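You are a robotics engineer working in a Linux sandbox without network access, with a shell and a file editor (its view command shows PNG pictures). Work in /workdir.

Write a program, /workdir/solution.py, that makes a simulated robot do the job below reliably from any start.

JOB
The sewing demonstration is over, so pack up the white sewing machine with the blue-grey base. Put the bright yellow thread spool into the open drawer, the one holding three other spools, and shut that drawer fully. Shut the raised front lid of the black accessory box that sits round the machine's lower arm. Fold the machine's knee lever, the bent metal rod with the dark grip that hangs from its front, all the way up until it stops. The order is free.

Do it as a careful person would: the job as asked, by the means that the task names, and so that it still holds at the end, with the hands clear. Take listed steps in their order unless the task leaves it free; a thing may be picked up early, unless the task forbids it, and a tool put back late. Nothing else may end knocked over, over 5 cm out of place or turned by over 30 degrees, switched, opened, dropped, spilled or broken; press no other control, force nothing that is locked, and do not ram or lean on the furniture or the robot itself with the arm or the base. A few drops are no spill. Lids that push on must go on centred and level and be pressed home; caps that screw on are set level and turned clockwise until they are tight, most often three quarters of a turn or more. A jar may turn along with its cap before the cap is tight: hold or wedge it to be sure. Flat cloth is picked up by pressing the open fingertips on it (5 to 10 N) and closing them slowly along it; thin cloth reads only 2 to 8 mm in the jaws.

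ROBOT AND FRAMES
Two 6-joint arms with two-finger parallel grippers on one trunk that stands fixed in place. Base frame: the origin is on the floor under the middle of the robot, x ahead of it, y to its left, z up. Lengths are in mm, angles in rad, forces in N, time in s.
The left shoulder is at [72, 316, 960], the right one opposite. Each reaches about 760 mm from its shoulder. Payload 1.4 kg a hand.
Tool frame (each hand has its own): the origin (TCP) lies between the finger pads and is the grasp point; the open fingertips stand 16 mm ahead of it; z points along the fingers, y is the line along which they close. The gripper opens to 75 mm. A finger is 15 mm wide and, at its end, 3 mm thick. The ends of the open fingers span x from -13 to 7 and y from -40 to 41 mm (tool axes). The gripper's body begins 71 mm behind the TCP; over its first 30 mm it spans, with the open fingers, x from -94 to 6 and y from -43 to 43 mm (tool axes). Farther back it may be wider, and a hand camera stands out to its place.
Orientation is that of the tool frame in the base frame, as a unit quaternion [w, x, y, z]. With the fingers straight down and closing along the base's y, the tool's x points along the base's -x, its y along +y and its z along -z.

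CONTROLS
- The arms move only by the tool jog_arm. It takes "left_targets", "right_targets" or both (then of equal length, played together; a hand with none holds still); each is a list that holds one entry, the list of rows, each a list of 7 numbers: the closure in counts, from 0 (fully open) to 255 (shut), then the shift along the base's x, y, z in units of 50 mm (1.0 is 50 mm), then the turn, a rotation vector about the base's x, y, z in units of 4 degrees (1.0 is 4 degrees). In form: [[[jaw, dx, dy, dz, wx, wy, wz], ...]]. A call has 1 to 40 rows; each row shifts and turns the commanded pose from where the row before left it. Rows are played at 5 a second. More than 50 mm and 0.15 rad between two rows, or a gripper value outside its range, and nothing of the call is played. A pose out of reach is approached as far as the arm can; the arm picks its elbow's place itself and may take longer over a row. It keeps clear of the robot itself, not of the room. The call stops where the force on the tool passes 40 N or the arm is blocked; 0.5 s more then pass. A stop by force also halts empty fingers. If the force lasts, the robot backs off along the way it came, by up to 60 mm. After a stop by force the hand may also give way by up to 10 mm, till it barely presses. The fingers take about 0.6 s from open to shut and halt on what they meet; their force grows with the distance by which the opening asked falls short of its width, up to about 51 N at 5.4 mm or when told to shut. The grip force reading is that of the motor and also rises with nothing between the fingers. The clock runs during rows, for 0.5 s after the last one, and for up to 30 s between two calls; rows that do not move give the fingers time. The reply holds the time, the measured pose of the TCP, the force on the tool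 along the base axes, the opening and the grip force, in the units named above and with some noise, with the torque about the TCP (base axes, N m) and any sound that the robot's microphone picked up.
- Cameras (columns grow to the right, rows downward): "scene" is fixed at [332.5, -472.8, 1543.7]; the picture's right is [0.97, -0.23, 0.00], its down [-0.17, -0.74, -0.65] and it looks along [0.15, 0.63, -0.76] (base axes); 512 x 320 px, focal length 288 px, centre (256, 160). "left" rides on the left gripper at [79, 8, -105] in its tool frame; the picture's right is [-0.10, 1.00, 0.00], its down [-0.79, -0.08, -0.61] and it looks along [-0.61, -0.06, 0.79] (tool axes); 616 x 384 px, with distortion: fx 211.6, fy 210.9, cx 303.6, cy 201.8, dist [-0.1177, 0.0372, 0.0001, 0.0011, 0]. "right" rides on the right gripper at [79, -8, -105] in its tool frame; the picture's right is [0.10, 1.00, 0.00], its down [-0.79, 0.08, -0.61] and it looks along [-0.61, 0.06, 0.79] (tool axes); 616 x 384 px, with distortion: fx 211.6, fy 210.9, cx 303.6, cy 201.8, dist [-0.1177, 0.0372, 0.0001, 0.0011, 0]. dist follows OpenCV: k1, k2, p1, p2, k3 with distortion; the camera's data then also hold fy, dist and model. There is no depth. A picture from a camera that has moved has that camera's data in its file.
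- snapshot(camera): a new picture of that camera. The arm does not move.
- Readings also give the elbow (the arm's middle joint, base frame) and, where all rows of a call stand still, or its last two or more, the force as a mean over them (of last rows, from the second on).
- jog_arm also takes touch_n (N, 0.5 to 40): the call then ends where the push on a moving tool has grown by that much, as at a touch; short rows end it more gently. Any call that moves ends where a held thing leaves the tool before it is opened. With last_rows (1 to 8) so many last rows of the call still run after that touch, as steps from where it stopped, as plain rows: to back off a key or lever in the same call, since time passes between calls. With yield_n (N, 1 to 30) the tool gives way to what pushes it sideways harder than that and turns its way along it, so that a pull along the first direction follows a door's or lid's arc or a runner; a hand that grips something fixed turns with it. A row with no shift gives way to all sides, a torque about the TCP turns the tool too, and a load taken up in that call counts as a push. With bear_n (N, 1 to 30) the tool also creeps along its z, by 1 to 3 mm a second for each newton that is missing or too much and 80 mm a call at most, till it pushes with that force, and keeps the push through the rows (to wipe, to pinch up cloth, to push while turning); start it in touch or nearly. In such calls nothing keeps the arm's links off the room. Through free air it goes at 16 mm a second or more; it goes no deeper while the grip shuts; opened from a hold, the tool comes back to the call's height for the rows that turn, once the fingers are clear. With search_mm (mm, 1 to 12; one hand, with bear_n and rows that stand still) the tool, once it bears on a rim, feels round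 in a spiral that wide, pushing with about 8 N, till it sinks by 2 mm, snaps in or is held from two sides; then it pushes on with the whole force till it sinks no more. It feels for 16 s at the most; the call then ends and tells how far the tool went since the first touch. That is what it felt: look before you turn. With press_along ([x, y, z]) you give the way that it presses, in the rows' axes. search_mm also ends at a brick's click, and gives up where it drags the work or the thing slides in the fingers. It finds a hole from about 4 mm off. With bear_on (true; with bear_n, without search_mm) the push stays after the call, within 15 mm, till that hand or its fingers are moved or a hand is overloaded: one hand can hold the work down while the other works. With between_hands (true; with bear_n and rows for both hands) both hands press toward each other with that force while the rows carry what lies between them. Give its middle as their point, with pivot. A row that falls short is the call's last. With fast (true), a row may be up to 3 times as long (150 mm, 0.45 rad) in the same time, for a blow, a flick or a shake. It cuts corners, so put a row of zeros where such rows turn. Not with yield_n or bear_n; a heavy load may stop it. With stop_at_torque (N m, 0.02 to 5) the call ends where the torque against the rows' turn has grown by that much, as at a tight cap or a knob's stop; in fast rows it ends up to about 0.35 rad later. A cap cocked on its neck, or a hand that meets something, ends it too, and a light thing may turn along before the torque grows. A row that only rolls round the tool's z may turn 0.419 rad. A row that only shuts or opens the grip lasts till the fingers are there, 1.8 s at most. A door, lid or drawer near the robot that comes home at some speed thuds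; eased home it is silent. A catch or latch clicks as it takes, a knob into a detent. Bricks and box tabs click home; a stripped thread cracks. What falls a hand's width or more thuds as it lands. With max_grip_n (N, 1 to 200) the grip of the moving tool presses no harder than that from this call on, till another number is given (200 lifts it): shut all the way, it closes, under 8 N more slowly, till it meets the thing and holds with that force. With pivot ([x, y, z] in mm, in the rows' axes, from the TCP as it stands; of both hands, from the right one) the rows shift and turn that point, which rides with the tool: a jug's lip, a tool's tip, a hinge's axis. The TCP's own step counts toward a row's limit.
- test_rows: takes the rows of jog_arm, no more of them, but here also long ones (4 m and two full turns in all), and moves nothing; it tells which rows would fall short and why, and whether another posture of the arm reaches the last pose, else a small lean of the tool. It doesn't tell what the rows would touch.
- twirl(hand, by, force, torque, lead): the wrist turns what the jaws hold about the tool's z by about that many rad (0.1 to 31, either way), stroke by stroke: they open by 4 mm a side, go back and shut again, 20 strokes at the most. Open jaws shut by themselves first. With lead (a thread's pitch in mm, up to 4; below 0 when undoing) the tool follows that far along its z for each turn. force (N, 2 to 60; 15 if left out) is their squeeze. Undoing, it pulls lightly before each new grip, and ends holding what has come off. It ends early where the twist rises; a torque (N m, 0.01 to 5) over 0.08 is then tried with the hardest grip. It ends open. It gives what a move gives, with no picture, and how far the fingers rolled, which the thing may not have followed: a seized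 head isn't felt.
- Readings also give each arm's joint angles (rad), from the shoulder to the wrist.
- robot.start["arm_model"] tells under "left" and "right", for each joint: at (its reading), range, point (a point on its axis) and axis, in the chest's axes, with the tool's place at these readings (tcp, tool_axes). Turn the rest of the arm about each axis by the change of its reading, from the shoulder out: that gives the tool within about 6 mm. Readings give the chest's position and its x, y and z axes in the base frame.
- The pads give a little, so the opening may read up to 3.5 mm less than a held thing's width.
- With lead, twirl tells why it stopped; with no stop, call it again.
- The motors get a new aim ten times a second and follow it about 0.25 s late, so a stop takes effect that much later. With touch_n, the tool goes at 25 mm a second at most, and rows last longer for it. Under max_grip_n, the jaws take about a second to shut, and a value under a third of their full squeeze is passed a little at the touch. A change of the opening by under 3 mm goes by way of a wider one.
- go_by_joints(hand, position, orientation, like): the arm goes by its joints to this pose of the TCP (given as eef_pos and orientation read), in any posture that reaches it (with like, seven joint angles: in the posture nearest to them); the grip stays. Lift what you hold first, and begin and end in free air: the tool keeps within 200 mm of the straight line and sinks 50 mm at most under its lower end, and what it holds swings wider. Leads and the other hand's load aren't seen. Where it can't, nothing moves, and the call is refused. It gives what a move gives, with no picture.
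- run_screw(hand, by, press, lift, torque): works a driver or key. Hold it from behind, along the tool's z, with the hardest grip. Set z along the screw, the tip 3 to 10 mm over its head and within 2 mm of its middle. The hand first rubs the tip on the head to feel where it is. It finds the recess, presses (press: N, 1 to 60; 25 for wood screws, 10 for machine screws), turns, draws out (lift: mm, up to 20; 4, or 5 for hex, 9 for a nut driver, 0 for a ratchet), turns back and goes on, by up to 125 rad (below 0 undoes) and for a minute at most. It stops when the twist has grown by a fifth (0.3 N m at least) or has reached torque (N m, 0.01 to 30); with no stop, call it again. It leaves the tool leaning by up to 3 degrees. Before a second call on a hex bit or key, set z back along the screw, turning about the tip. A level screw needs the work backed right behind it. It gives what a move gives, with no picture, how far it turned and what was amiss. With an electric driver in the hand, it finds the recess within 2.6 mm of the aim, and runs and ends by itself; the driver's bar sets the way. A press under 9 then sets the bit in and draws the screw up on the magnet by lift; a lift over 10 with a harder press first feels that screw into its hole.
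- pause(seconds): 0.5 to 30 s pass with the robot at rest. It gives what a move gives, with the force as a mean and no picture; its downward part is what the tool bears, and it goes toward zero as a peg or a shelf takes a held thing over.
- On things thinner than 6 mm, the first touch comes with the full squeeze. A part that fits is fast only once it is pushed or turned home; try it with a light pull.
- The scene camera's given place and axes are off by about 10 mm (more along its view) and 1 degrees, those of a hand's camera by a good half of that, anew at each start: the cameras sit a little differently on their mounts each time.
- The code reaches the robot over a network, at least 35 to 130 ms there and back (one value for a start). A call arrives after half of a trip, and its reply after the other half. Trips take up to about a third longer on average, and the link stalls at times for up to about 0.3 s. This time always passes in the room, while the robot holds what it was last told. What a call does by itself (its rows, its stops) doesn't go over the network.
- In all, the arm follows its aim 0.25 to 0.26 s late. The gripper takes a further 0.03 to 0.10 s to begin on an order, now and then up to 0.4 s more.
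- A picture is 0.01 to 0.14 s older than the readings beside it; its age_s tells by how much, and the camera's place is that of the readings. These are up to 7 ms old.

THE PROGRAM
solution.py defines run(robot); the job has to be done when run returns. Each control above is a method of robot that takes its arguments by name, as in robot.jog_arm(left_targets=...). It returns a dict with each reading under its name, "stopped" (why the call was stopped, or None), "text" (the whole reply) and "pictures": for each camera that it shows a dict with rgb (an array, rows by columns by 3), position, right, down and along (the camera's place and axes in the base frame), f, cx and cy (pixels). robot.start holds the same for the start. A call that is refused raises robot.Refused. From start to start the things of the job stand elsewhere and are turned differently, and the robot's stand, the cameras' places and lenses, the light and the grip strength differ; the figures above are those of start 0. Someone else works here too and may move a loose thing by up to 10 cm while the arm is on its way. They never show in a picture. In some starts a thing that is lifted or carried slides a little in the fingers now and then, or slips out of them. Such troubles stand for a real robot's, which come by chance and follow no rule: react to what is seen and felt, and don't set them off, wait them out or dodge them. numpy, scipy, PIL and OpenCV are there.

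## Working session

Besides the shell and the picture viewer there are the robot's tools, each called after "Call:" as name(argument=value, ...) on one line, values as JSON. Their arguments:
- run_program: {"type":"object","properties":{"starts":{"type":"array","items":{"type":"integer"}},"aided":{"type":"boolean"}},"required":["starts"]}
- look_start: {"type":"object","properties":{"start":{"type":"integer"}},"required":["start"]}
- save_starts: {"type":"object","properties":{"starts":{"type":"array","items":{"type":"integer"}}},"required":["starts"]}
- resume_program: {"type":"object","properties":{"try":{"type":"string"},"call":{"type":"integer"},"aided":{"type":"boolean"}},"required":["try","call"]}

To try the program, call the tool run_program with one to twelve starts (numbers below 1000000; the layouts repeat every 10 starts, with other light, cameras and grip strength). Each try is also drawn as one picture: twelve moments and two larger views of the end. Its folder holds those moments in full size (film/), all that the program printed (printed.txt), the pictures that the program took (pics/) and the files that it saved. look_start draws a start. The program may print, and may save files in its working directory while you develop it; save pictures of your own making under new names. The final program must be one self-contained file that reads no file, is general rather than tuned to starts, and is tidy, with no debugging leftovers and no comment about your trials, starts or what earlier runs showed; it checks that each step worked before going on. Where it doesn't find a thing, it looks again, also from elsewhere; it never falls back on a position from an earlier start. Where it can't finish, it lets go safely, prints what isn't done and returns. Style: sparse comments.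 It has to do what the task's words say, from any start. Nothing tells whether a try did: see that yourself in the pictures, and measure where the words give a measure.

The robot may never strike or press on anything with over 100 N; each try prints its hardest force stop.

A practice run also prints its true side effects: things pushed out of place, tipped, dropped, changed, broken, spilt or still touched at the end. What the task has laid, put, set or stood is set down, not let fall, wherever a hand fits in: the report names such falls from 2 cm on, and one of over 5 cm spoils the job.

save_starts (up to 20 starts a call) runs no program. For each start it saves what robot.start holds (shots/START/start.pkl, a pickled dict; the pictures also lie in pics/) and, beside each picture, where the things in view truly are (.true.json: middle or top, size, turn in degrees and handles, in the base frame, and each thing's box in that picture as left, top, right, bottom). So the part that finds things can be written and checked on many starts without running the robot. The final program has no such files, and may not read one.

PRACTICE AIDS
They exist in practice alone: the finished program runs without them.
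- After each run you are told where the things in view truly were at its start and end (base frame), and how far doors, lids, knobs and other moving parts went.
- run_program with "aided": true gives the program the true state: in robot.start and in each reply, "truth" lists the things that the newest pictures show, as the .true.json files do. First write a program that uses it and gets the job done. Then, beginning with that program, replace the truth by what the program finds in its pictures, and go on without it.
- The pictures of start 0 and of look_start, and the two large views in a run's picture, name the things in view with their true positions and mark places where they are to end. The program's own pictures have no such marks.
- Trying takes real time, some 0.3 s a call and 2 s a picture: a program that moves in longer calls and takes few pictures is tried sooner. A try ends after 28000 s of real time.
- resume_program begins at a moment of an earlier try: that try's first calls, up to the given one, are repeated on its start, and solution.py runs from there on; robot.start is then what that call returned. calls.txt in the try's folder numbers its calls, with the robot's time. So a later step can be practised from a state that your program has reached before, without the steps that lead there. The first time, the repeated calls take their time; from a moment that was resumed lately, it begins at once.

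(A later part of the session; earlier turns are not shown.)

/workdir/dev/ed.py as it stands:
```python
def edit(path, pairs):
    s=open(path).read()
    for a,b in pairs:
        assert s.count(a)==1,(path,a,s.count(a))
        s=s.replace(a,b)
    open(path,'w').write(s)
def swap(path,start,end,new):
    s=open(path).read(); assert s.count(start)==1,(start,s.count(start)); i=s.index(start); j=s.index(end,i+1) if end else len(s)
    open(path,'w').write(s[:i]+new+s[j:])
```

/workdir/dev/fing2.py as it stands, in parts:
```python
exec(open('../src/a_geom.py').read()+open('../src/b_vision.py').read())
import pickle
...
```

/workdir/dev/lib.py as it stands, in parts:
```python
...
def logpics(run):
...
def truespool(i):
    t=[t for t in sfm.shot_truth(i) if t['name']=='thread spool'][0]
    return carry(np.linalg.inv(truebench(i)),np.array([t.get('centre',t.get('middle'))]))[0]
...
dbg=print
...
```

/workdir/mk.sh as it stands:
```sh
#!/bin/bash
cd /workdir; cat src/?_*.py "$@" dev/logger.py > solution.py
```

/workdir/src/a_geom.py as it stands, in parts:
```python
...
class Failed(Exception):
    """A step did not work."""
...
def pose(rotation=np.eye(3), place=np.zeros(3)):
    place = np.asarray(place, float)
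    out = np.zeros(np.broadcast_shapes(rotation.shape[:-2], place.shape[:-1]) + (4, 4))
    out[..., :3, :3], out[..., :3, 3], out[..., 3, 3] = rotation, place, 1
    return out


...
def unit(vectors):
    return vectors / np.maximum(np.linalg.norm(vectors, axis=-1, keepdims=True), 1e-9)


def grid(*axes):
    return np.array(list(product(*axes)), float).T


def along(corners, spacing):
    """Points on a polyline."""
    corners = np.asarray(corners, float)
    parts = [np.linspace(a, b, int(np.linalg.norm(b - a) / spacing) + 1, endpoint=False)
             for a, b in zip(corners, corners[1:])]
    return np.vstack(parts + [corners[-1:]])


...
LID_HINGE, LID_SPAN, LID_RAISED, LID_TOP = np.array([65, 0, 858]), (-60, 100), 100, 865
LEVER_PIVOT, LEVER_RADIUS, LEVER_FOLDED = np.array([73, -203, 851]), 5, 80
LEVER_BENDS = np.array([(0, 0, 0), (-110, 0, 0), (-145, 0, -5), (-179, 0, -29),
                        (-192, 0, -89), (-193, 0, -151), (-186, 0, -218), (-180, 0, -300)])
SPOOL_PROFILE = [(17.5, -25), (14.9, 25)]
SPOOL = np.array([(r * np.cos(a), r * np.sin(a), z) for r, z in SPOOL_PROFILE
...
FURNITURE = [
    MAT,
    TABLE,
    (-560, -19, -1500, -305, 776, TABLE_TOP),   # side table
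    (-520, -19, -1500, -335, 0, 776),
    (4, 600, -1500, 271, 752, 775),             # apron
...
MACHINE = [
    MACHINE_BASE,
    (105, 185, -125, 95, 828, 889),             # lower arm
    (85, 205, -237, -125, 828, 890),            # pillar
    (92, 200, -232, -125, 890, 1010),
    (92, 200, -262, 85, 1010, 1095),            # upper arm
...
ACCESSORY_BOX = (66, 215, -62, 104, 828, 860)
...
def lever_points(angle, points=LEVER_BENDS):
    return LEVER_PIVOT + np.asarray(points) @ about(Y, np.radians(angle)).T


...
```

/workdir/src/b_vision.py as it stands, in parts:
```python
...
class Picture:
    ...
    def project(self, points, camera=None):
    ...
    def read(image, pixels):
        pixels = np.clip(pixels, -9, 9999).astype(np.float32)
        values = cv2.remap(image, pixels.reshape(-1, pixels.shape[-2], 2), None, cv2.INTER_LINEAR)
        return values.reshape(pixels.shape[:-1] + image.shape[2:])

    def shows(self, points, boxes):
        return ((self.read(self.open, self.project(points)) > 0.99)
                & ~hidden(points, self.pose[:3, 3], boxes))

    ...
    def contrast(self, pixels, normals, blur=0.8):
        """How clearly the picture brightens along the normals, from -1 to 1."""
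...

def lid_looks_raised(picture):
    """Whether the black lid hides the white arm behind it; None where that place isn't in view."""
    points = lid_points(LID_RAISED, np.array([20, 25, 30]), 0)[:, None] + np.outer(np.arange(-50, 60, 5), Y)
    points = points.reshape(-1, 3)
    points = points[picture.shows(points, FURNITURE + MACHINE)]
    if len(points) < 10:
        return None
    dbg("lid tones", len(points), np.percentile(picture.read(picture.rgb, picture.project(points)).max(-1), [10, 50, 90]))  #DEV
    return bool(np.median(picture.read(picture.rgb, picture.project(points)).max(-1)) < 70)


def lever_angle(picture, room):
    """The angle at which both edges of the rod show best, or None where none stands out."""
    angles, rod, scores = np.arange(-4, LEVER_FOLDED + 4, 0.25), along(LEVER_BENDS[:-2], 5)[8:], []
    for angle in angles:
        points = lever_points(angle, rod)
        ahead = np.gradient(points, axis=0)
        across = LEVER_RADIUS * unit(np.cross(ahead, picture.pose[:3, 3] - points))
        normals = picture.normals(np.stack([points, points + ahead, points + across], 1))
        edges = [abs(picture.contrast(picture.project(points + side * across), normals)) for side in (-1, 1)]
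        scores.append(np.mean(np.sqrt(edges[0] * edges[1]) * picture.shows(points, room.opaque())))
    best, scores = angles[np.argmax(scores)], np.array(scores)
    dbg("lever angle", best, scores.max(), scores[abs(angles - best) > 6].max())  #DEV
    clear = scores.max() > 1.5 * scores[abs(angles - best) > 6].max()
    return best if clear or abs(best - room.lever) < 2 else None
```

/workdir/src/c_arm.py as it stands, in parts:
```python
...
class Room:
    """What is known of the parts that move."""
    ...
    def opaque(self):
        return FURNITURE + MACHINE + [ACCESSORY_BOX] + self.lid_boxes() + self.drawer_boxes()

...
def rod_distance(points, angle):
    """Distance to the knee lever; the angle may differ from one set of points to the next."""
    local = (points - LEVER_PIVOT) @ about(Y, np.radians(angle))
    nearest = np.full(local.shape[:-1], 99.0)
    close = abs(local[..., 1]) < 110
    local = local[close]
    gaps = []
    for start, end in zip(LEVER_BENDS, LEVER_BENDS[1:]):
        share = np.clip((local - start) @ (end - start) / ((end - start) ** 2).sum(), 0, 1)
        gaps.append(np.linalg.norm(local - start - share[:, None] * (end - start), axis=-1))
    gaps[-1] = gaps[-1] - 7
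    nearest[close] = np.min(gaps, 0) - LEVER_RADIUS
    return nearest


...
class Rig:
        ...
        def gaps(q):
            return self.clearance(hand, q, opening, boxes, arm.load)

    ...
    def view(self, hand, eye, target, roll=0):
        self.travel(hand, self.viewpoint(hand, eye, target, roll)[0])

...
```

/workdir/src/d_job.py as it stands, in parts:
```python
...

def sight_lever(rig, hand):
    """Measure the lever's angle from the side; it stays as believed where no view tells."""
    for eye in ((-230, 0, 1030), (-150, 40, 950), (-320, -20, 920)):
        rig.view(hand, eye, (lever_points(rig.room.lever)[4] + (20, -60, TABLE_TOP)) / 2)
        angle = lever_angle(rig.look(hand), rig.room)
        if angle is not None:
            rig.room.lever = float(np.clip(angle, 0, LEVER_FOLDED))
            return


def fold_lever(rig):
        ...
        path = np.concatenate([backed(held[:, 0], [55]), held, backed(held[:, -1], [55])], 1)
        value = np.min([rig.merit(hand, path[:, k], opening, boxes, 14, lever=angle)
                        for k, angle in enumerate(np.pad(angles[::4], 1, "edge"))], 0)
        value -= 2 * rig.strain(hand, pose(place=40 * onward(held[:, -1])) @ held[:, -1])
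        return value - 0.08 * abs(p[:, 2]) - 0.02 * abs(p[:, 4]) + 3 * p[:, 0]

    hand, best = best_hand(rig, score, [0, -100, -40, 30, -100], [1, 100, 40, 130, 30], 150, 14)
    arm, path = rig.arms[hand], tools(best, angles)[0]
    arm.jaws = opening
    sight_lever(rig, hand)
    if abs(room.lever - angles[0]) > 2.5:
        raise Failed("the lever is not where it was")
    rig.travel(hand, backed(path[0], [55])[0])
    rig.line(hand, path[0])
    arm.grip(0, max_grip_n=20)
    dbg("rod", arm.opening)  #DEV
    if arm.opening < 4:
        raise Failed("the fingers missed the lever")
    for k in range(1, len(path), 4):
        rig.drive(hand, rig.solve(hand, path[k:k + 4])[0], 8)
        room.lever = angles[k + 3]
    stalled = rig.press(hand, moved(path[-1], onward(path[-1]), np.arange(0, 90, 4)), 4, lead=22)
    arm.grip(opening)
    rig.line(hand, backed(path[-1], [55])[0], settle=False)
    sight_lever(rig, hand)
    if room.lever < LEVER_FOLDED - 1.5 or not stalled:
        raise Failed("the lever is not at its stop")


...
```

View /workdir/v/a.png

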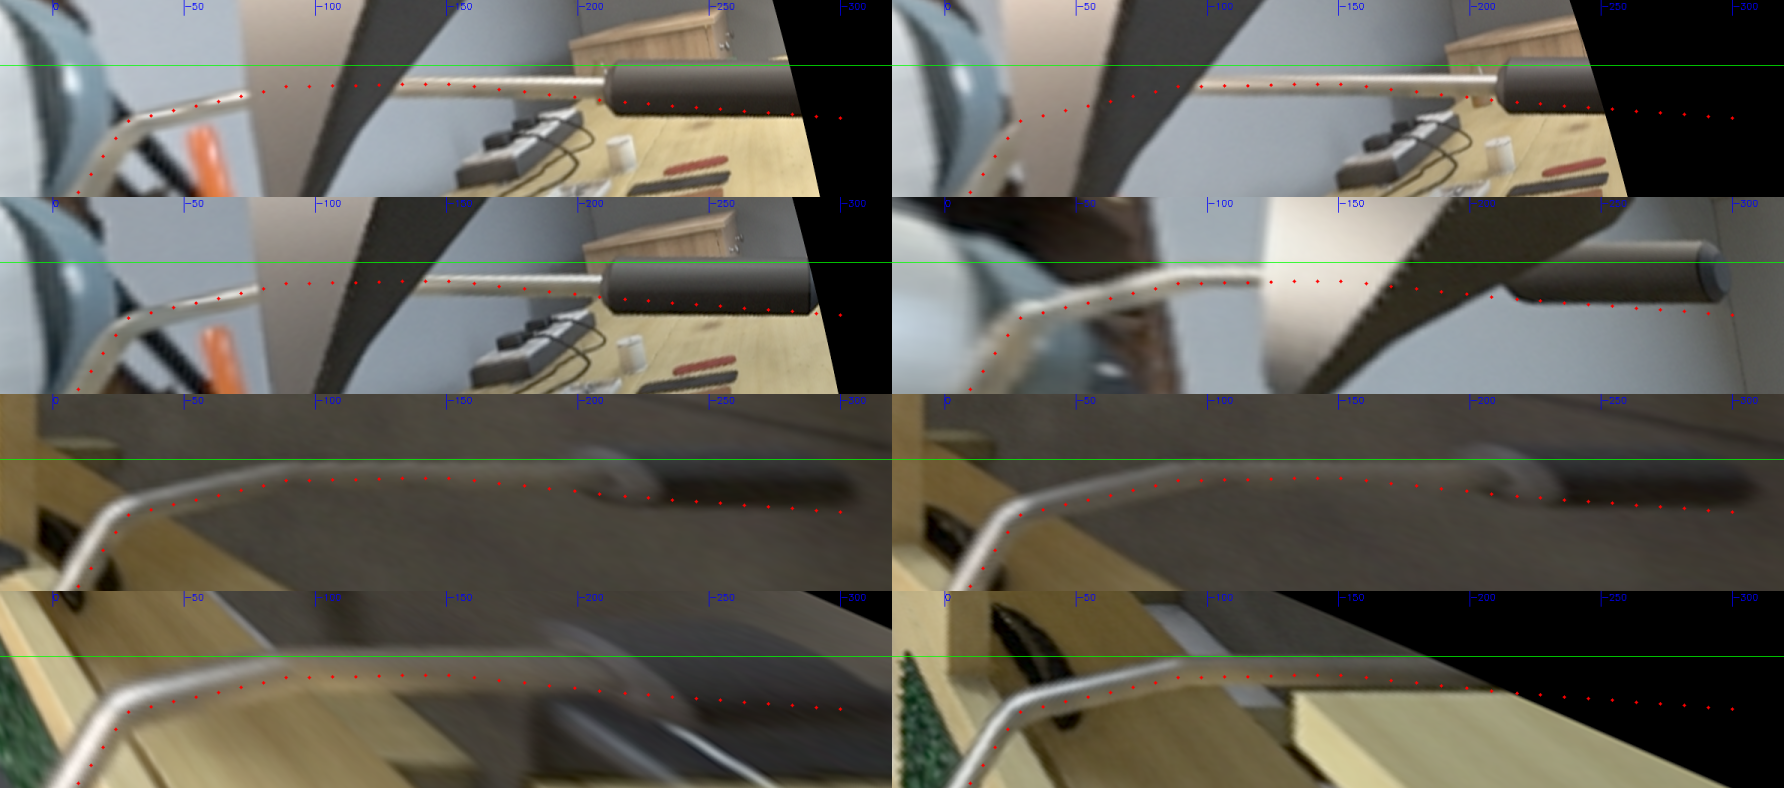

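```bash
cd /workdir/dev; python3 - <<'E'
exec(open('ed.py').read())
edit('../src/a_geom.py',[("""LEVER_PIVOT, LEVER_RADIUS, LEVER_FOLDED = np.array([73, -203, 851]), 5, 80
LEVER_BENDS = np.array([(0, 0, 0), (-110, 0, 0), (-145, 0, -5), (-179, 0, -29),
                        (-192, 0, -89), (-193, 0, -151), (-186, 0, -218), (-180, 0, -300)])
""","""LEVER_PIVOT, LEVER_FOLDED, ROD_RADIUS, GRIP_RADIUS = np.array([73, -203, 851]), 80, 4.5, 11
LEVER_BENDS = np.array([(0, 0, 0), (-110, 0, 0), (-145, 0, -5), (-179, 0, -29),
                        (-192, 0, -89), (-192, 0, -212), (-192, 0, -294)])     # the last stretch is the grip
""")])
edit('../src/c_arm.py',[("""    gaps[-1] = gaps[-1] - 7
    nearest[close] = np.min(gaps, 0) - LEVER_RADIUS
""","""    nearest[close] = np.minimum(np.min(gaps, 0) - ROD_RADIUS, gaps[-1] - GRIP_RADIUS)
""")])
swap('../src/b_vision.py',"def lid_looks_raised",None,'''def lid_looks_raised(picture):
    """Whether the black lid hides the white arm behind it; None where that place isn't in view."""
    points = grid([MACHINE[1][0]], np.arange(-45, 60, 5), [879, 882, 885]).T
    points = points[picture.shows(points, FURNITURE + [ACCESSORY_BOX])]
    if len(points) < 10:
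        return None
    dbg("lid tones", len(points), np.percentile(picture.read(picture.rgb, picture.project(points)).max(-1), [10, 50, 90]))  #DEV
    return bool(np.median(picture.read(picture.rgb, picture.project(points)).max(-1)) < 50)


def lever_angle(picture, room):
    """The angle at which both edges of the rod show best, or None where none stands out."""
    angles, rod, scores = np.arange(-4, LEVER_FOLDED + 4, 0.25), along(LEVER_BENDS, 5)[12:], []
    radii = np.where(rod[:, 2:] < LEVER_BENDS[-2, 2], GRIP_RADIUS, ROD_RADIUS)
    for angle in angles:
        points = lever_points(angle, rod)
        ahead = np.gradient(points, axis=0)
        across = radii * unit(np.cross(ahead, picture.pose[:3, 3] - points))
        normals = picture.normals(np.stack([points, points + ahead, points + across], 1))
        edges = [abs(picture.contrast(picture.project(points + side * across), normals)) for side in (-1, 1)]
        scores.append(np.mean(np.sqrt(edges[0] * edges[1]) * picture.shows(points, room.opaque())))
    best, scores = angles[np.argmax(scores)], np.array(scores)
    dbg("lever angle", best, scores.max(), scores[abs(angles - best) > 6].max())  #DEV
    clear = scores.max() > 1.5 * scores[abs(angles - best) > 6].max()
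    return best if clear or abs(best - room.lever) < 2 else None
''')
edit('../src/d_job.py',[("""where no view tells.\"\"\"
""","""where no view tells.\"\"\"
    rig.arms[hand].jaws = 0
"""),("""    arm.jaws = opening
    sight_lever(rig, hand)
    if abs(room.lever - angles[0]) > 2.5:
        raise Failed("the lever is not where it was")
""","""    sight_lever(rig, hand)
    if abs(room.lever - angles[0]) > 2.5:
        raise Failed("the lever is not where it was")
    arm.jaws = opening
"""),("4)), 4, lead=22)","4)), 3, lead=22)")])
E
cat > t32.py <<'E'
import lib
from lib import *
out=[]
lib.dbg=lambda *a: out.append(a[1:])
for r in sorted(glob.glob('/workdir/runs/01[1-9]*')):
    txt=open(r+'/dbg.txt').read().splitlines(); P=logpics(r); k=-1; o=[]
    for l in txt:
        if ' look ' in l: k+=1
        if 'lever angle' in l or 'lid tones' in l:
            p=P[k]; room=Room(); vars(room).update(p.d['room']); out.clear()
            if 'lever' in l: lever_angle(p,room); o.append('%.1f(%.1f)'%(out[0][0],out[0][1]/out[0][2]))
            else: lid_looks_raised(p); o.append('L%d:%d'%(out[0][0],out[0][1][1]) if out else 'L-')
    print(r[14:],*o)
E
python3 t32.py
```

```text
011_start2 L63:10 L63:150
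011_start4 L33:9 L63:161 0.2(3.2) 80.2(3.9)
011_start5 L62:17 L63:152 0.5(3.3) 79.8(4.0)
012_start2 L63:13 L63:142 0.5(3.0) 80.8(1.6) 81.0(2.3)
012_start3 L39:9 L63:157 0.2(3.9) 80.0(3.5) 78.5(4.4)
012_start5 L62:25 L63:169 0.2(3.2) 80.0(4.2)
013_start10 L37:3 L63:127 0.8(3.6) 79.8(3.1)
013_start11 L63:16 L63:157 0.5(4.2) 80.0(3.2)
013_start13 L45:7 L63:155 0.5(3.1) 80.0(2.9)
013_start6 L38:6 L63:152 0.5(3.1) 79.8(3.4)
013_start7 L61:15 L63:158 0.5(4.0) 80.2(2.9)
013_start8 L63:16 L63:165 0.5(4.3) 80.0(3.4)
013_start9 L63:10 L63:123 L63:127 L63:121 L63:123 L63:136 0.5(3.0) 80.0(1.6) 80.8(2.2) 80.0(2.2) 80.0(1.5) 80.5(2.1) 80.5(2.1) 80.0(2.0) 80.0(1.7) 80.8(2.4) 80.8(1.9) 81.0(3.0)
```

```bash
cd /workdir/dev; sed -i 's/LEVER_FOLDED - 1.5 or/LEVER_FOLDED - 1 or/' ../src/d_job.py; sed -i 's/max(-1)) < 50)/max(-1)) < 60)/' ../src/b_vision.py; cat > t33.py <<'E'
from lib import *
for r in sorted(glob.glob('/workdir/runs/'+sys.argv[1]+'*')):
    txt=open(r+'/dbg.txt').read().splitlines()
    f=[l.split('[')[1].split(']')[0]+('' if ' 1. ]' in l or ' 1.]' in l else ' TILT') for l in txt if ' found ' in l or ' sight ' in l]
    print(r[14:],truespool(int(r.split('start')[1])%10),'|'.join(' '.join(x.split()) for x in f))
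E
python3 t33.py 013; cd ..; ./mk.sh; ls runs/013_start9
```

```text
013_start10 [ 33.8 156.1 833. ] 33.9 155.7 833.4|34.1 155.1 834.4|33.9 155.3 834.4|33.9 155.5 834.5|-84.5 75.5 657.9
013_start11 [ 23. 229. 833.] 23.5 229.1 833.3|21.7 228. 832.7|20.9 225.4 829.7|22. 224.3 830.4|-65.5 14.8 661.4
013_start13 [ 35.9 183.2 833. ] 36.2 183.1 833.|36. 182.8 834.5|35.7 183.3 834.5|36.5 182.8 834.1|-90.3 74.2 657.4
013_start6 [ 21.3 168.6 833. ] 21. 169.1 833.4|20. 169.4 835.3|19.5 170.2 835.|20. 169.8 834.3|-93.5 71.6 657.7
013_start7 [ 23. 202. 833.] 22.9 202. 833.7|22. 201.7 833.2|21.7 200.7 833.|21.8 201.3 832.2|-67.3 17.3 663.2
013_start8 [ 23. 165. 833.] 23.2 165. 833.|20.6 164.7 833.3|21.4 164.1 832.|21.8 163. 832.8|-62.8 19.3 660.9
013_start9 [ 19.  91. 833.] 15.7 89.8 836.2|15.6 91.4 834.8|16.4 90.9 834.3|16. 90.6 834.5|-47.7 -10.8 662.1
calls.txt
dbg.txt
film
film.png
log.pkl
pics
printed.txt
solution.py
```

Call:
run_program(starts=[100,101,102,103,104,105,106,107,108,109])

```text
start 100: the program ran to its end; ended at 332 s after 171 calls; force stops 0; side effects: none; picture: runs/014_start100/film.png
truly, at the start (base frame, mm): thread spool middle [436.0, 347.0, 833.0], turned 179.0 degrees; notions drawer top [523.0, 213.0, 634.0], turned -45.0 degrees; notions drawer middle [520.0, 210.0, 665.0], slid to 150.0 (shut 0.0, open 270.0); accessory box front lid middle [548.0, 268.0, 875.0], turned to 100.0 degrees (shut 0.0, open 100.0); folding knee lever arm middle [688.0, 91.0, 851.0], turned to -0.0 degrees (shut 0.0, open 80.0); blind stitch box lid middle [162.0, 664.0, 917.0], turned -45.0 degrees; buttonhole kit box lid middle [138.0, 685.0, 864.0], turned -45.0 degrees; lamp holder middle [317.0, 659.0, 850.0], turned -45.0 degrees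; safety glasses middle [389.0, 565.0, 818.0], turned -142.0 degrees; needle bar middle [284.0, 796.0, 942.0], slid to 0.1 (shut -2.0, open 27.0); wrench socket middle [452.0, 616.0, 824.0], turned -45.0 degrees; leather offcut middle [481.0, 431.0, 812.0], turned -45.0 degrees; wrench socket middle [464.0, 628.0, 824.0], turned -45.0 degrees; socket holder middle [467.0, 660.0, 812.0], turned -45.0 degrees; leather patch middle [483.0, 430.0, 809.0], turned -45.0 degrees; sealed foot pack middle [371.0, 820.0, 891.0], turned -45.0 degrees
truly, at the end (base frame, mm): notions drawer middle [626.0, 316.0, 665.0], slid to -0.0 (shut 0.0, open 270.0); accessory box front lid middle [568.0, 287.0, 863.0], turned to -0.0 degrees (shut 0.0, open 100.0); folding knee lever arm middle [713.0, 116.0, 893.0], turned to 80.0 degrees (shut 0.0, open 80.0); thread take-up lever middle [546.0, 331.0, 1061.0], slid to 0.1 (shut -2.0, open 30.0); thread tension dial middle [550.0, 384.0, 1045.0], turned to 90.0 degrees (shut 0.0, open 180.0); clamp lamp shade middle [439.0, 486.0, 1264.0], turned to 0.0 degrees (shut -30.0, open 30.0); needle bar middle [582.0, 352.0, 953.0], slid to 0.1 (shut -2.0, open 28.0); leather offcut middle [481.0, 431.0, 812.0], turned -45.0 degrees; presser foot middle [589.0, 361.0, 918.0], slid to -0.0 (shut 0.0, open 12.0); leather patch middle [483.0, 430.0, 809.0], turned -45.0 degrees; presser foot lever middle [617.0, 388.0, 975.0], turned to -0.0 degrees (shut 0.0, open 75.0); safety glasses middle [389.0, 565.0, 818.0], turned -142.0 degrees; blind stitch box lid middle [162.0, 664.0, 917.0], turned -45.0 degrees; bobbin cover lid middle [618.0, 316.0, 889.0], turned to -0.0 degrees (shut 0.0, open 110.0); stitch width slider middle [646.0, 209.0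, 1033.0], slid to 0.0 (shut 0.0, open 62.0); accessory box middle [608.0, 326.0, 842.0], turned -45.0 degrees
truly, parts that move: notions drawer slides from 0 (shut) to 270 (open) mm: 150 at the start, -0 to 263.1 on the way, -0 at the end; accessory box front lid turns from 0 (shut) to 100 (open) degrees: 100 at the start, -0 to 100 on the way, -0 at the end; folding knee lever arm turns from 0 (shut) to 80 (open) degrees: -0 at the start, -0 to 80 on the way, 80 at the end; needle bar slides from -2 (shut) to 27 (open) mm: 0.1 at the start, 0.1 to 0.1 on the way, 0.1 at the end; clamp lamp shade turns from -30 (shut) to 30 (open) degrees: 0 at the start, 0 to 0 on the way, 0 at the end; thread tension dial turns from 0 (shut) to 180 (open) degrees: 90 at the start, 90 to 90 on the way, 90 at the end; presser foot slides from 0 (shut) to 12 (open) mm: -0 at the start, -0 to -0 on the way, -0 at the end; stitch width slider slides from 0 (shut) to 62 (open) mm: 0 at the start, 0 to 0 on the way, 0 at the end

start 101: the program ran to its end; ended at 349 s after 160 calls; force stops 1, the hardest at 40 N; side effects: none; picture: runs/014_start101/film.png
truly, at the start (base frame, mm): thread spool middle [743.0, 10.0, 833.0], turned 0.0 degrees; notions drawer top [720.0, -219.0, 634.0], turned -90.0 degrees; notions drawer middle [716.0, -219.0, 665.0], slid to 150.0 (shut 0.0, open 270.0); accessory box front lid middle [777.0, -199.0, 875.0], turned to 100.0 degrees (shut 0.0, open 100.0); folding knee lever arm middle [751.0, -422.0, 851.0], turned to -0.0 degrees (shut 0.0, open 80.0); knee lever middle [606.0, -422.0, 657.0], turned to -0.0 degrees (shut 0.0, open 12.0); blind stitch box middle [784.0, 355.0, 912.0], turned -90.0 degrees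; button thread spool middle [710.0, -262.0, 656.0], turned -90.0 degrees; blind stitch box lid middle [784.0, 355.0, 917.0], turned -90.0 degrees; tape measure middle [670.0, -130.0, 667.0], turned -80.0 degrees; button thread spool middle [700.0, -210.0, 656.0], turned -90.0 degrees; buttonhole kit box lid middle [782.0, 387.0, 864.0], turned -90.0 degrees; buttonhole kit box middle [782.0, 387.0, 859.0], turned -90.0 degrees; button thread spool middle [720.0, -314.0, 656.0], turned -90.0 degrees; stitch width slider middle [804.0, -309.0, 1033.0], slid to 0.0 (shut 0.0, open 62.0)
truly, at the end (base frame, mm): thread spool middle [898.0, -205.0, 659.0], turned 9.0 degrees; notions drawer top [870.0, -219.0, 634.0], turned -90.0 degrees; notions drawer middle [866.0, -219.0, 665.0], slid to -0.0 (shut 0.0, open 270.0); accessory box front lid middle [804.0, -197.0, 863.0], turned to -0.0 degrees (shut 0.0, open 100.0); folding knee lever arm middle [785.0, -420.0, 893.0], turned to 80.0 degrees (shut 0.0, open 80.0); knee lever middle [569.0, -419.0, 1001.0], turned to -0.0 degrees (shut 0.0, open 12.0)
truly, parts that move: notions drawer slides from 0 (shut) to 270 (open) mm: 150 at the start, -0 to 247.8 on the way, -0 at the end; accessory box front lid turns from 0 (shut) to 100 (open) degrees: 100 at the start, -0 to 100 on the way, -0 at the end; folding knee lever arm turns from 0 (shut) to 80 (open) degrees: -0 at the start, -0 to 80 on the way, 80 at the end; knee lever turns from 0 (shut) to 12 (open) degrees: -0 at the start, -0 to -0 on the way, -0 at the end; stitch width slider slides from 0 (shut) to 62 (open) mm: 0 at the start, 0 to 0 on the way, 0 at the end; stitch length lever turns from 0 (shut) to 56 (open) degrees: 0 at the start, 0 to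 0.1 on the way, 0.1 at the end; hand wheel turns from 0 (shut) to 360 (open) degrees: 0 at the start, 0 to 0 on the way, 0 at the end; clutch knob turns from 0 (shut) to 60 (open) degrees: 0 at the start, 0 to 0 on the way, 0 at the end

start 102: the program ran to its end; ended at 409 s after 194 calls; force stops 0; side effects: none; picture: runs/014_start102/film.png
truly, at the start (base frame, mm): thread spool middle [699.0, 173.0, 833.0], turned 154.0 degrees; notions drawer top [670.0, 31.0, 634.0], turned -90.0 degrees; notions drawer middle [666.0, 31.0, 665.0], slid to 150.0 (shut 0.0, open 270.0); accessory box front lid middle [727.0, 51.0, 875.0], turned to 100.0 degrees (shut 0.0, open 100.0); folding knee lever arm middle [701.0, -172.0, 851.0], turned to -0.0 degrees (shut 0.0, open 80.0); knee lever middle [556.0, -172.0, 657.0], turned to -0.0 degrees (shut 0.0, open 12.0); leather strap middle [580.0, -565.0, 801.0], turned -86.0 degrees; repair ticket middle [734.0, -385.0, 801.0], its own corners [[682.0, -353.0, 800.0], [687.0, -423.0, 800.0], [787.0, -416.0, 800.0], [782.0, -346.0, 800.0]], 100% lying open; tape measure middle [620.0, 120.0, 667.0], turned -80.0 degrees; leather strap middle [575.0, -625.0, 801.0], turned -95.0 degrees; leather offcut middle [795.0, 215.0, 812.0], turned -90.0 degrees; pencil middle [570.0, 20.0, 638.0], turned -87.0 degrees; leather patch middle [796.0, 213.0, 809.0], turned -90.0 degrees; full bobbin middle [754.0, 91.0, 835.0], turned -90.0 degrees; leather tab middle [560.0, -685.0, 801.0], turned -83.0 degrees; button thread spool middle [670.0, -64.0, 656.0], turned -90.0 degrees
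truly, at the end (base frame, mm): notions drawer middle [816.0, 31.0, 665.0], slid to -0.0 (shut 0.0, open 270.0); accessory box front lid middle [753.0, 51.0, 863.0], turned to -0.0 degrees (shut 0.0, open 100.0); folding knee lever arm middle [735.0, -172.0, 893.0], turned to 80.0 degrees (shut 0.0, open 80.0); knee lever middle [519.0, -172.0, 1001.0], turned to -0.0 degrees (shut 0.0, open 12.0)
truly, parts that move: notions drawer slides from 0 (shut) to 270 (open) mm: 150 at the start, -0 to 254.3 on the way, -0 at the end; accessory box front lid turns from 0 (shut) to 100 (open) degrees: 100 at the start, -0 to 100 on the way, -0 at the end; folding knee lever arm turns from 0 (shut) to 80 (open) degrees: -0 at the start, -0 to 80 on the way, 80 at the end; knee lever turns from 0 (shut) to 12 (open) degrees: -0 at the start, -0 to -0 on the way, -0 at the end; stitch width slider slides from 0 (shut) to 62 (open) mm: 0 at the start, 0 to 0 on the way, 0 at the end; thread tension dial turns from 0 (shut) to 180 (open) degrees: 90 at the start, 90 to 90 on the way, 90 at the end; needle bar slides from -2 (shut) to 28 (open) mm: 0.1 at the start, 0.1 to 0.1 on the way, 0.1 at the end; presser foot slides from 0 (shut) to 12 (open) mm: -0 at the start, -0 to -0 on the way, -0 at the end

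start 103: the program ran to its end; ended at 351 s after 171 calls; force stops 0; side effects: none; picture: runs/014_start103/film.png
truly, at the start (base frame, mm): thread spool middle [489.0, 297.0, 833.0], turned -54.0 degrees; notions drawer top [593.0, 142.0, 634.0], turned -45.0 degrees; notions drawer middle [590.0, 139.0, 665.0], slid to 150.0 (shut 0.0, open 270.0); accessory box front lid middle [619.0, 197.0, 875.0], turned to 100.0 degrees (shut 0.0, open 100.0); folding knee lever arm middle [758.0, 20.0, 851.0], turned to -0.0 degrees (shut 0.0, open 80.0); blind stitch box lid middle [233.0, 593.0, 917.0], turned -45.0 degrees; buttonhole kit box lid middle [209.0, 614.0, 864.0], turned -45.0 degrees; lamp holder middle [387.0, 588.0, 850.0], turned -45.0 degrees; needle bar middle [355.0, 725.0, 942.0], slid to 0.1 (shut -2.0, open 27.0); safety glasses middle [460.0, 494.0, 818.0], turned -142.0 degrees; wrench socket middle [495.0, 574.0, 824.0], turned -45.0 degrees; divided tub middle [74.0, 781.0, 872.0], turned -45.0 degrees; wrench socket middle [509.0, 560.0, 824.0], turned -45.0 degrees; wrench socket middle [506.0, 586.0, 824.0], turned -45.0 degrees; sealed foot pack middle [441.0, 750.0, 891.0], turned -45.0 degrees; hemmer foot middle [259.0, 827.0, 875.0], turned -45.0 degrees
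truly, at the end (base frame, mm): notions drawer middle [696.0, 245.0, 665.0], slid to -0.0 (shut 0.0, open 270.0); accessory box front lid middle [639.0, 216.0, 863.0], turned to -0.0 degrees (shut 0.0, open 100.0); folding knee lever arm middle [784.0, 46.0, 893.0], turned to 80.0 degrees (shut 0.0, open 80.0); blind stitch box lid middle [233.0, 593.0, 917.0], turned -45.0 degrees; buttonhole kit box lid middle [209.0, 614.0, 864.0], turned -45.0 degrees; clamp lamp shade middle [510.0, 415.0, 1264.0], turned to 0.0 degrees (shut -30.0, open 30.0); lamp holder middle [387.0, 588.0, 850.0], turned -45.0 degrees; safety glasses middle [460.0, 494.0, 818.0], turned -142.0 degrees; thread tension dial middle [621.0, 314.0, 1045.0], turned to 90.0 degrees (shut 0.0, open 180.0); leather offcut middle [552.0, 361.0, 812.0], turned -45.0 degrees; thread take-up lever middle [617.0, 261.0, 1061.0], slid to 0.1 (shut -2.0, open 30.0); leather patch middle [555.0, 360.0, 809.0], turned -45.0 degrees; socket holder middle [538.0, 589.0, 812.0], turned -45.0 degrees; sealed foot pack middle [441.0, 750.0, 891.0], turned -45.0 degrees; needle bar middle [653.0, 282.0, 953.0], slid to 0.1 (shut -2.0, open 28.0)
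truly, parts that move: notions drawer slides from 0 (shut) to 270 (open) mm: 150 at the start, -0 to 261 on the way, -0 at the end; accessory box front lid turns from 0 (shut) to 100 (open) degrees: 100 at the start, -0 to 100 on the way, -0 at the end; folding knee lever arm turns from 0 (shut) to 80 (open) degrees: -0 at the start, -0 to 80 on the way, 80 at the end; needle bar slides from -2 (shut) to 27 (open) mm: 0.1 at the start, 0.1 to 0.1 on the way, 0.1 at the end; clamp lamp shade turns from -30 (shut) to 30 (open) degrees: 0 at the start, 0 to 0 on the way, 0 at the end; thread tension dial turns from 0 (shut) to 180 (open) degrees: 90 at the start, 90 to 90 on the way, 90 at the end; presser foot slides from 0 (shut) to 12 (open) mm: -0 at the start, -0 to -0 on the way, -0 at the end; stitch width slider slides from 0 (shut) to 62 (open) mm: 0 at the start, 0 to 0 on the way, 0 at the end

start 104: the program ran to its end; ended at 383 s after 180 calls; force stops 0; side effects: none; picture: runs/014_start104/film.png
truly, at the start (base frame, mm): thread spool middle [556.0, 130.0, 833.0], turned 55.0 degrees; notions drawer middle [590.0, 68.0, 665.0], slid to 150.0 (shut 0.0, open 270.0); accessory box front lid middle [619.0, 126.0, 875.0], turned to 100.0 degrees (shut 0.0, open 100.0); folding knee lever arm middle [758.0, -51.0, 851.0], turned to -0.0 degrees (shut 0.0, open 80.0); safety glasses middle [460.0, 423.0, 818.0], turned -142.0 degrees; leather offcut middle [552.0, 290.0, 812.0], turned -45.0 degrees; blind stitch box middle [233.0, 523.0, 912.0], turned -45.0 degrees; lamp holder middle [387.0, 518.0, 850.0], turned -45.0 degrees; blind stitch box lid middle [233.0, 523.0, 917.0], turned -45.0 degrees; leather patch middle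 [554.0, 289.0, 809.0], turned -45.0 degrees; buttonhole kit box lid middle [209.0, 544.0, 864.0], turned -45.0 degrees; wrench socket middle [509.0, 489.0, 824.0], turned -45.0 degrees; wrench socket middle [495.0, 503.0, 824.0], turned -45.0 degrees; wrench socket middle [521.0, 501.0, 824.0], turned -45.0 degrees; wrench socket middle [506.0, 515.0, 824.0], turned -45.0 degrees; wrench socket middle [535.0, 487.0, 824.0], turned -45.0 degrees
truly, at the end (base frame, mm): notions drawer middle [696.0, 175.0, 665.0], slid to -0.0 (shut 0.0, open 270.0); accessory box front lid middle [639.0, 145.0, 863.0], turned to -0.0 degrees (shut 0.0, open 100.0); folding knee lever arm middle [782.0, -25.0, 893.0], turned to 80.0 degrees (shut 0.0, open 80.0); blind stitch box lid middle [233.0, 523.0, 917.0], turned -45.0 degrees; blind stitch box middle [233.0, 523.0, 912.0], turned -45.0 degrees; buttonhole kit box lid middle [209.0, 544.0, 864.0], turned -45.0 degrees; buttonhole kit box middle [209.0, 544.0, 859.0], turned -45.0 degrees; lamp holder middle [387.0, 518.0, 850.0], turned -45.0 degrees; safety glasses middle [460.0, 423.0, 818.0], turned -142.0 degrees; sealed foot pack middle [441.0, 679.0, 891.0], turned -45.0 degrees; divided tub middle [74.0, 711.0, 872.0], turned -45.0 degrees; clamp lamp shade middle [510.0, 344.0, 1264.0], turned to 0.0 degrees (shut -30.0, open 30.0); small parts bag middle [276.0, 774.0, 880.0]; open polythene bag middle [461.0, 697.0, 890.0]; wrench socket middle [523.0, 475.0, 824.0], turned -45.0 degrees; wrench socket middle [521.0, 501.0, 824.0], turned -45.0 degrees
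truly, parts that move: notions drawer slides from 0 (shut) to 270 (open) mm: 150 at the start, -0 to 260.3 on the way, -0 at the end; accessory box front lid turns from 0 (shut) to 100 (open) degrees: 100 at the start, -0 to 100 on the way, -0 at the end; folding knee lever arm turns from 0 (shut) to 80 (open) degrees: -0 at the start, -0 to 80 on the way, 80 at the end; clamp lamp shade turns from -30 (shut) to 30 (open) degrees: 0 at the start, 0 to 0 on the way, 0 at the end; stitch width slider slides from 0 (shut) to 62 (open) mm: 0 at the start, 0 to 0 on the way, 0 at the end; needle bar slides from -2 (shut) to 28 (open) mm: 0.1 at the start, 0.1 to 0.1 on the way, 0.1 at the end; presser foot slides from 0 (shut) to 12 (open) mm: -0 at the start, -0 to -0 on the way, -0 at the end; bobbin cover lid turns from 0 (shut) to 110 (open) degrees: -0 at the start, -0 to -0 on the way, -0 at the end

start 105: the program ran to its end; ended at 383 s after 172 calls; force stops 0; side effects: none; picture: runs/014_start105/film.png
truly, at the start (base frame, mm): thread spool middle [753.0, 12.0, 833.0], turned -90.0 degrees; notions drawer top [720.0, -219.0, 634.0], turned -90.0 degrees; notions drawer middle [716.0, -219.0, 665.0], slid to 150.0 (shut 0.0, open 270.0); accessory box front lid middle [777.0, -199.0, 875.0], turned to 100.0 degrees (shut 0.0, open 100.0); folding knee lever arm middle [751.0, -422.0, 851.0], turned to -0.0 degrees (shut 0.0, open 80.0); knee lever middle [606.0, -422.0, 657.0], turned to -0.0 degrees (shut 0.0, open 12.0); button thread spool middle [710.0, -262.0, 656.0], turned -90.0 degrees; tape measure middle [670.0, -130.0, 667.0], turned -80.0 degrees; button thread spool middle [700.0, -210.0, 656.0], turned -90.0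 degrees; blind stitch box middle [784.0, 355.0, 912.0], turned -90.0 degrees; blind stitch box lid middle [784.0, 355.0, 917.0], turned -90.0 degrees; buttonhole kit box lid middle [782.0, 387.0, 864.0], turned -90.0 degrees; button thread spool middle [720.0, -314.0, 656.0], turned -90.0 degrees; buttonhole kit box middle [782.0, 387.0, 859.0], turned -90.0 degrees; stitch width slider middle [804.0, -309.0, 1033.0], slid to 0.0 (shut 0.0, open 62.0)
truly, at the end (base frame, mm): thread spool middle [897.0, -203.0, 659.0], turned -76.0 degrees; notions drawer top [870.0, -219.0, 634.0], turned -90.0 degrees; notions drawer middle [866.0, -219.0, 665.0], slid to -0.0 (shut 0.0, open 270.0); accessory box front lid middle [810.0, -198.0, 863.0], turned to -0.0 degrees (shut 0.0, open 100.0); folding knee lever arm middle [794.0, -421.0, 893.0], turned to 80.0 degrees (shut 0.0, open 80.0); knee lever middle [577.0, -424.0, 1001.0], turned to -0.0 degrees (shut 0.0, open 12.0)
truly, parts that move: notions drawer slides from 0 (shut) to 270 (open) mm: 150 at the start, -0 to 248.2 on the way, -0 at the end; accessory box front lid turns from 0 (shut) to 100 (open) degrees: 100 at the start, -0 to 100 on the way, -0 at the end; folding knee lever arm turns from 0 (shut) to 80 (open) degrees: -0 at the start, -0 to 80 on the way, 80 at the end; knee lever turns from 0 (shut) to 12 (open) degrees: -0 at the start, -0 to -0 on the way, -0 at the end; stitch width slider slides from 0 (shut) to 62 (open) mm: 0 at the start, 0 to 0 on the way, 0 at the end; stitch length lever turns from 0 (shut) to 56 (open) degrees: 0 at the start, 0 to 0.1 on the way, 0.1 at the end; hand wheel turns from 0 (shut) to 360 (open) degrees: 0 at the start, 0 to 0 on the way, 0 at the end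; clutch knob turns from 0 (shut) to 60 (open) degrees: 0 at the start, 0 to 0 on the way, 0 at the end

start 106: the program ran to its end; ended at 331 s after 162 calls; force stops 0; side effects: none; picture: runs/014_start106/film.png
truly, at the start (base frame, mm): thread spool middle [489.0, 347.0, 833.0], turned -178.0 degrees; notions drawer middle [590.0, 210.0, 665.0], slid to 150.0 (shut 0.0, open 270.0); accessory box front lid middle [619.0, 268.0, 875.0], turned to 100.0 degrees (shut 0.0, open 100.0); folding knee lever arm middle [758.0, 91.0, 851.0], turned to -0.0 degrees (shut 0.0, open 80.0); blind stitch box middle [233.0, 664.0, 912.0], turned -45.0 degrees; blind stitch box lid middle [233.0, 664.0, 917.0], turned -45.0 degrees; buttonhole kit box lid middle [209.0, 685.0, 864.0], turned -45.0 degrees; lamp holder middle [387.0, 659.0, 850.0], turned -45.0 degrees; safety glasses middle [460.0, 565.0, 818.0], turned -142.0 degrees; needle bar middle [355.0, 796.0, 942.0], slid to 0.1 (shut -2.0, open 27.0); leather offcut middle [552.0, 431.0, 812.0], turned -45.0 degrees; divided tub middle [74.0, 852.0, 872.0], turned -45.0 degrees; leather patch middle [554.0, 430.0, 809.0], turned -45.0 degrees; socket holder middle [538.0, 660.0, 812.0], turned -45.0 degrees; wrench socket middle [541.0, 691.0, 824.0], turned -45.0 degrees; sealed foot pack middle [441.0, 820.0, 891.0], turned -45.0 degrees
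truly, at the end (base frame, mm): notions drawer middle [696.0, 316.0, 665.0], slid to -0.0 (shut 0.0, open 270.0); accessory box front lid middle [638.0, 287.0, 863.0], turned to -0.0 degrees (shut 0.0, open 100.0); folding knee lever arm middle [783.0, 116.0, 893.0], turned to 80.0 degrees (shut 0.0, open 80.0); blind stitch box lid middle [233.0, 664.0, 917.0], turned -45.0 degrees; clamp lamp shade middle [510.0, 486.0, 1264.0], turned to 0.0 degrees (shut -30.0, open 30.0); buttonhole kit box lid middle [209.0, 685.0, 864.0], turned -45.0 degrees; thread tension dial middle [621.0, 384.0, 1045.0], turned to 90.0 degrees (shut 0.0, open 180.0); safety glasses middle [460.0, 565.0, 818.0], turned -142.0 degrees; thread take-up lever middle [617.0, 331.0, 1061.0], slid to 0.1 (shut -2.0, open 30.0); lamp holder middle [387.0, 659.0, 850.0], turned -45.0 degrees; leather offcut middle [552.0, 431.0, 812.0], turned -45.0 degrees; leather patch middle [554.0, 430.0, 809.0], turned -45.0 degrees; needle bar middle [652.0, 352.0, 953.0], slid to 0.1 (shut -2.0, open 28.0); presser foot middle [660.0, 361.0, 918.0], slid to -0.0 (shut 0.0, open 12.0)
truly, parts that move: notions drawer slides from 0 (shut) to 270 (open) mm: 150 at the start, -0 to 265.2 on the way, -0 at the end; accessory box front lid turns from 0 (shut) to 100 (open) degrees: 100 at the start, -0 to 100 on the way, -0 at the end; folding knee lever arm turns from 0 (shut) to 80 (open) degrees: -0 at the start, -0 to 80 on the way, 80 at the end; needle bar slides from -2 (shut) to 27 (open) mm: 0.1 at the start, 0.1 to 0.1 on the way, 0.1 at the end; clamp lamp shade turns from -30 (shut) to 30 (open) degrees: 0 at the start, 0 to 0 on the way, 0 at the end; thread tension dial turns from 0 (shut) to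 180 (open) degrees: 90 at the start, 90 to 90 on the way, 90 at the end; presser foot slides from 0 (shut) to 12 (open) mm: -0 at the start, -0 to -0 on the way, -0 at the end; bobbin cover lid turns from 0 (shut) to 110 (open) degrees: -0 at the start, -0 to -0 on the way, -0 at the end

start 107: the program ran to its end; ended at 376 s after 171 calls; force stops 0; side effects: none; picture: runs/014_start107/film.png
truly, at the start (base frame, mm): thread spool middle [743.0, -17.0, 833.0], turned 107.0 degrees; notions drawer top [720.0, -219.0, 634.0], turned -90.0 degrees; notions drawer middle [716.0, -219.0, 665.0], slid to 150.0 (shut 0.0, open 270.0); accessory box front lid middle [777.0, -199.0, 875.0], turned to 100.0 degrees (shut 0.0, open 100.0); folding knee lever arm middle [751.0, -422.0, 851.0], turned to -0.0 degrees (shut 0.0, open 80.0); knee lever middle [606.0, -422.0, 657.0], turned to -0.0 degrees (shut 0.0, open 12.0); tape measure middle [670.0, -130.0, 667.0], turned -80.0 degrees; button thread spool middle [710.0, -262.0, 656.0], turned -90.0 degrees; button thread spool middle [700.0, -210.0, 656.0], turned -90.0 degrees; blind stitch box middle [784.0, 355.0, 912.0], turned -90.0 degrees; blind stitch box lid middle [784.0, 355.0, 917.0], turned -90.0 degrees; button thread spool middle [720.0, -314.0, 656.0], turned -90.0 degrees; buttonhole kit box lid middle [782.0, 387.0, 864.0], turned -90.0 degrees; buttonhole kit box middle [782.0, 387.0, 859.0], turned -90.0 degrees; stitch width slider middle [804.0, -309.0, 1033.0], slid to 0.0 (shut 0.0, open 62.0)
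truly, at the end (base frame, mm): thread spool middle [932.0, -266.0, 659.0], turned 83.0 degrees; notions drawer middle [866.0, -219.0, 665.0], slid to -0.0 (shut 0.0, open 270.0); accessory box front lid middle [809.0, -200.0, 863.0], turned to -0.0 degrees (shut 0.0, open 100.0); folding knee lever arm middle [795.0, -423.0, 893.0], turned to 79.8 degrees (shut 0.0, open 80.0); knee lever middle [578.0, -428.0, 1001.0], turned to -0.0 degrees (shut 0.0, open 12.0)
truly, parts that move: notions drawer slides from 0 (shut) to 270 (open) mm: 150 at the start, -0 to 250.3 on the way, -0 at the end; accessory box front lid turns from 0 (shut) to 100 (open) degrees: 100 at the start, -0 to 100 on the way, -0 at the end; folding knee lever arm turns from 0 (shut) to 80 (open) degrees: -0 at the start, -0 to 80 on the way, 79.8 at the end; knee lever turns from 0 (shut) to 12 (open) degrees: -0 at the start, -0 to -0 on the way, -0 at the end; stitch width slider slides from 0 (shut) to 62 (open) mm: 0 at the start, 0 to 0 on the way, 0 at the end; stitch length lever turns from 0 (shut) to 56 (open) degrees: 0 at the start, 0 to 0.1 on the way, 0.1 at the end; hand wheel turns from 0 (shut) to 360 (open) degrees: 0 at the start, 0 to 0 on the way, 0 at the end; bobbin cover lid turns from 0 (shut) to 110 (open) degrees: -0 at the start, -0 to -0 on the way, -0 at the end

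start 108: the program ran to its end; ended at 342 s after 163 calls; force stops 0; side effects: none; picture: runs/014_start108/film.png
truly, at the start (base frame, mm): thread spool middle [743.0, -54.0, 833.0], turned -17.0 degrees; notions drawer top [720.0, -219.0, 634.0], turned -90.0 degrees; notions drawer middle [716.0, -219.0, 665.0], slid to 150.0 (shut 0.0, open 270.0); accessory box front lid middle [777.0, -199.0, 875.0], turned to 100.0 degrees (shut 0.0, open 100.0); folding knee lever arm middle [751.0, -422.0, 851.0], turned to -0.0 degrees (shut 0.0, open 80.0); knee lever middle [606.0, -422.0, 657.0], turned to -0.0 degrees (shut 0.0, open 12.0); tape measure middle [670.0, -130.0, 667.0], turned -80.0 degrees; button thread spool middle [710.0, -262.0, 656.0], turned -90.0 degrees; button thread spool middle [700.0, -210.0, 656.0], turned -90.0 degrees; blind stitch box middle [784.0, 355.0, 912.0], turned -90.0 degrees; blind stitch box lid middle [784.0, 355.0, 917.0], turned -90.0 degrees; buttonhole kit box lid middle [782.0, 387.0, 864.0], turned -90.0 degrees; buttonhole kit box middle [782.0, 387.0, 859.0], turned -90.0 degrees; button thread spool middle [720.0, -314.0, 656.0], turned -90.0 degrees; stitch width slider middle [804.0, -309.0, 1033.0], slid to 0.0 (shut 0.0, open 62.0)
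truly, at the end (base frame, mm): thread spool middle [921.0, -240.0, 659.0], turned -29.0 degrees; notions drawer top [870.0, -219.0, 634.0], turned -90.0 degrees; notions drawer middle [866.0, -219.0, 665.0], slid to -0.0 (shut 0.0, open 270.0); accessory box front lid middle [806.0, -199.0, 863.0], turned to -0.0 degrees (shut 0.0, open 100.0); folding knee lever arm middle [790.0, -422.0, 893.0], turned to 80.0 degrees (shut 0.0, open 80.0); knee lever middle [573.0, -424.0, 1001.0], turned to -0.0 degrees (shut 0.0, open 12.0)
truly, parts that move: notions drawer slides from 0 (shut) to 270 (open) mm: 150 at the start, -0 to 254.2 on the way, -0 at the end; accessory box front lid turns from 0 (shut) to 100 (open) degrees: 100 at the start, -0 to 100 on the way, -0 at the end; folding knee lever arm turns from 0 (shut) to 80 (open) degrees: -0 at the start, -0 to 80 on the way, 80 at the end; knee lever turns from 0 (shut) to 12 (open) degrees: -0 at the start, -0 to 0.1 on the way, -0 at the end; stitch width slider slides from 0 (shut) to 62 (open) mm: 0 at the start, 0 to 0 on the way, 0 at the end; hand wheel turns from 0 (shut) to 360 (open) degrees: 0 at the start, 0 to 0 on the way, 0 at the end; bobbin cover lid turns from 0 (shut) to 110 (open) degrees: -0 at the start, -0 to -0 on the way, -0 at the end; needle bar slides from -2 (shut) to 28 (open) mm: 0.1 at the start, 0.1 to 0.1 on the way, 0.1 at the end

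start 109: the program ran to its end; ended at 423 s after 200 calls; force stops 0; side effects: none; picture: runs/014_start109/film.png
truly, at the start (base frame, mm): thread spool middle [689.0, 122.0, 833.0], turned -103.0 degrees; notions drawer top [670.0, 31.0, 634.0], turned -90.0 degrees; notions drawer middle [666.0, 31.0, 665.0], slid to 150.0 (shut 0.0, open 270.0); accessory box front lid middle [727.0, 51.0, 875.0], turned to 100.0 degrees (shut 0.0, open 100.0); folding knee lever arm middle [701.0, -172.0, 851.0], turned to -0.0 degrees (shut 0.0, open 80.0); knee lever middle [556.0, -172.0, 657.0], turned to -0.0 degrees (shut 0.0, open 12.0); leather strap middle [580.0, -565.0, 801.0], turned -86.0 degrees; repair ticket middle [734.0, -385.0, 801.0], its own corners [[682.0, -353.0, 800.0], [687.0, -423.0, 800.0], [787.0, -416.0, 800.0], [782.0, -346.0, 800.0]], 100% lying open; tape measure middle [620.0, 120.0, 667.0], turned -80.0 degrees; leather strap middle [575.0, -625.0, 801.0], turned -95.0 degrees; leather offcut middle [795.0, 215.0, 812.0], turned -90.0 degrees; pencil middle [570.0, 20.0, 638.0], turned -87.0 degrees; leather patch middle [796.0, 213.0, 809.0], turned -90.0 degrees; full bobbin middle [754.0, 91.0, 835.0], turned -90.0 degrees; full bobbin middle [710.0, -578.0, 809.0], turned -90.0 degrees; leather tab middle [560.0, -685.0, 801.0], turned -83.0 degrees
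truly, at the end (base frame, mm): notions drawer middle [816.0, 31.0, 665.0], slid to -0.0 (shut 0.0, open 270.0); accessory box front lid middle [752.0, 52.0, 863.0], turned to -0.0 degrees (shut 0.0, open 100.0); folding knee lever arm middle [732.0, -171.0, 893.0], turned to 80.0 degrees (shut 0.0, open 80.0); knee lever middle [516.0, -169.0, 1001.0], turned to -0.0 degrees (shut 0.0, open 12.0); leather strap middle [580.0, -565.0, 801.0], turned -86.0 degrees
truly, parts that move: notions drawer slides from 0 (shut) to 270 (open) mm: 150 at the start, -0 to 254.5 on the way, -0 at the end; accessory box front lid turns from 0 (shut) to 100 (open) degrees: 100 at the start, -0 to 100 on the way, -0 at the end; folding knee lever arm turns from 0 (shut) to 80 (open) degrees: -0 at the start, -0 to 80 on the way, 80 at the end; knee lever turns from 0 (shut) to 12 (open) degrees: -0 at the start, -0 to -0 on the way, -0 at the end; hand wheel turns from 0 (shut) to 360 (open) degrees: 0 at the start, 0 to 0 on the way, 0 at the end; stitch width slider slides from 0 (shut) to 62 (open) mm: 0 at the start, 0 to 0 on the way, 0 at the end; thread tension dial turns from 0 (shut) to 180 (open) degrees: 90 at the start, 90 to 90 on the way, 90 at the end; needle bar slides from -2 (shut) to 28 (open) mm: 0.1 at the start, 0.1 to 0.1 on the way, 0.1 at the end
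```

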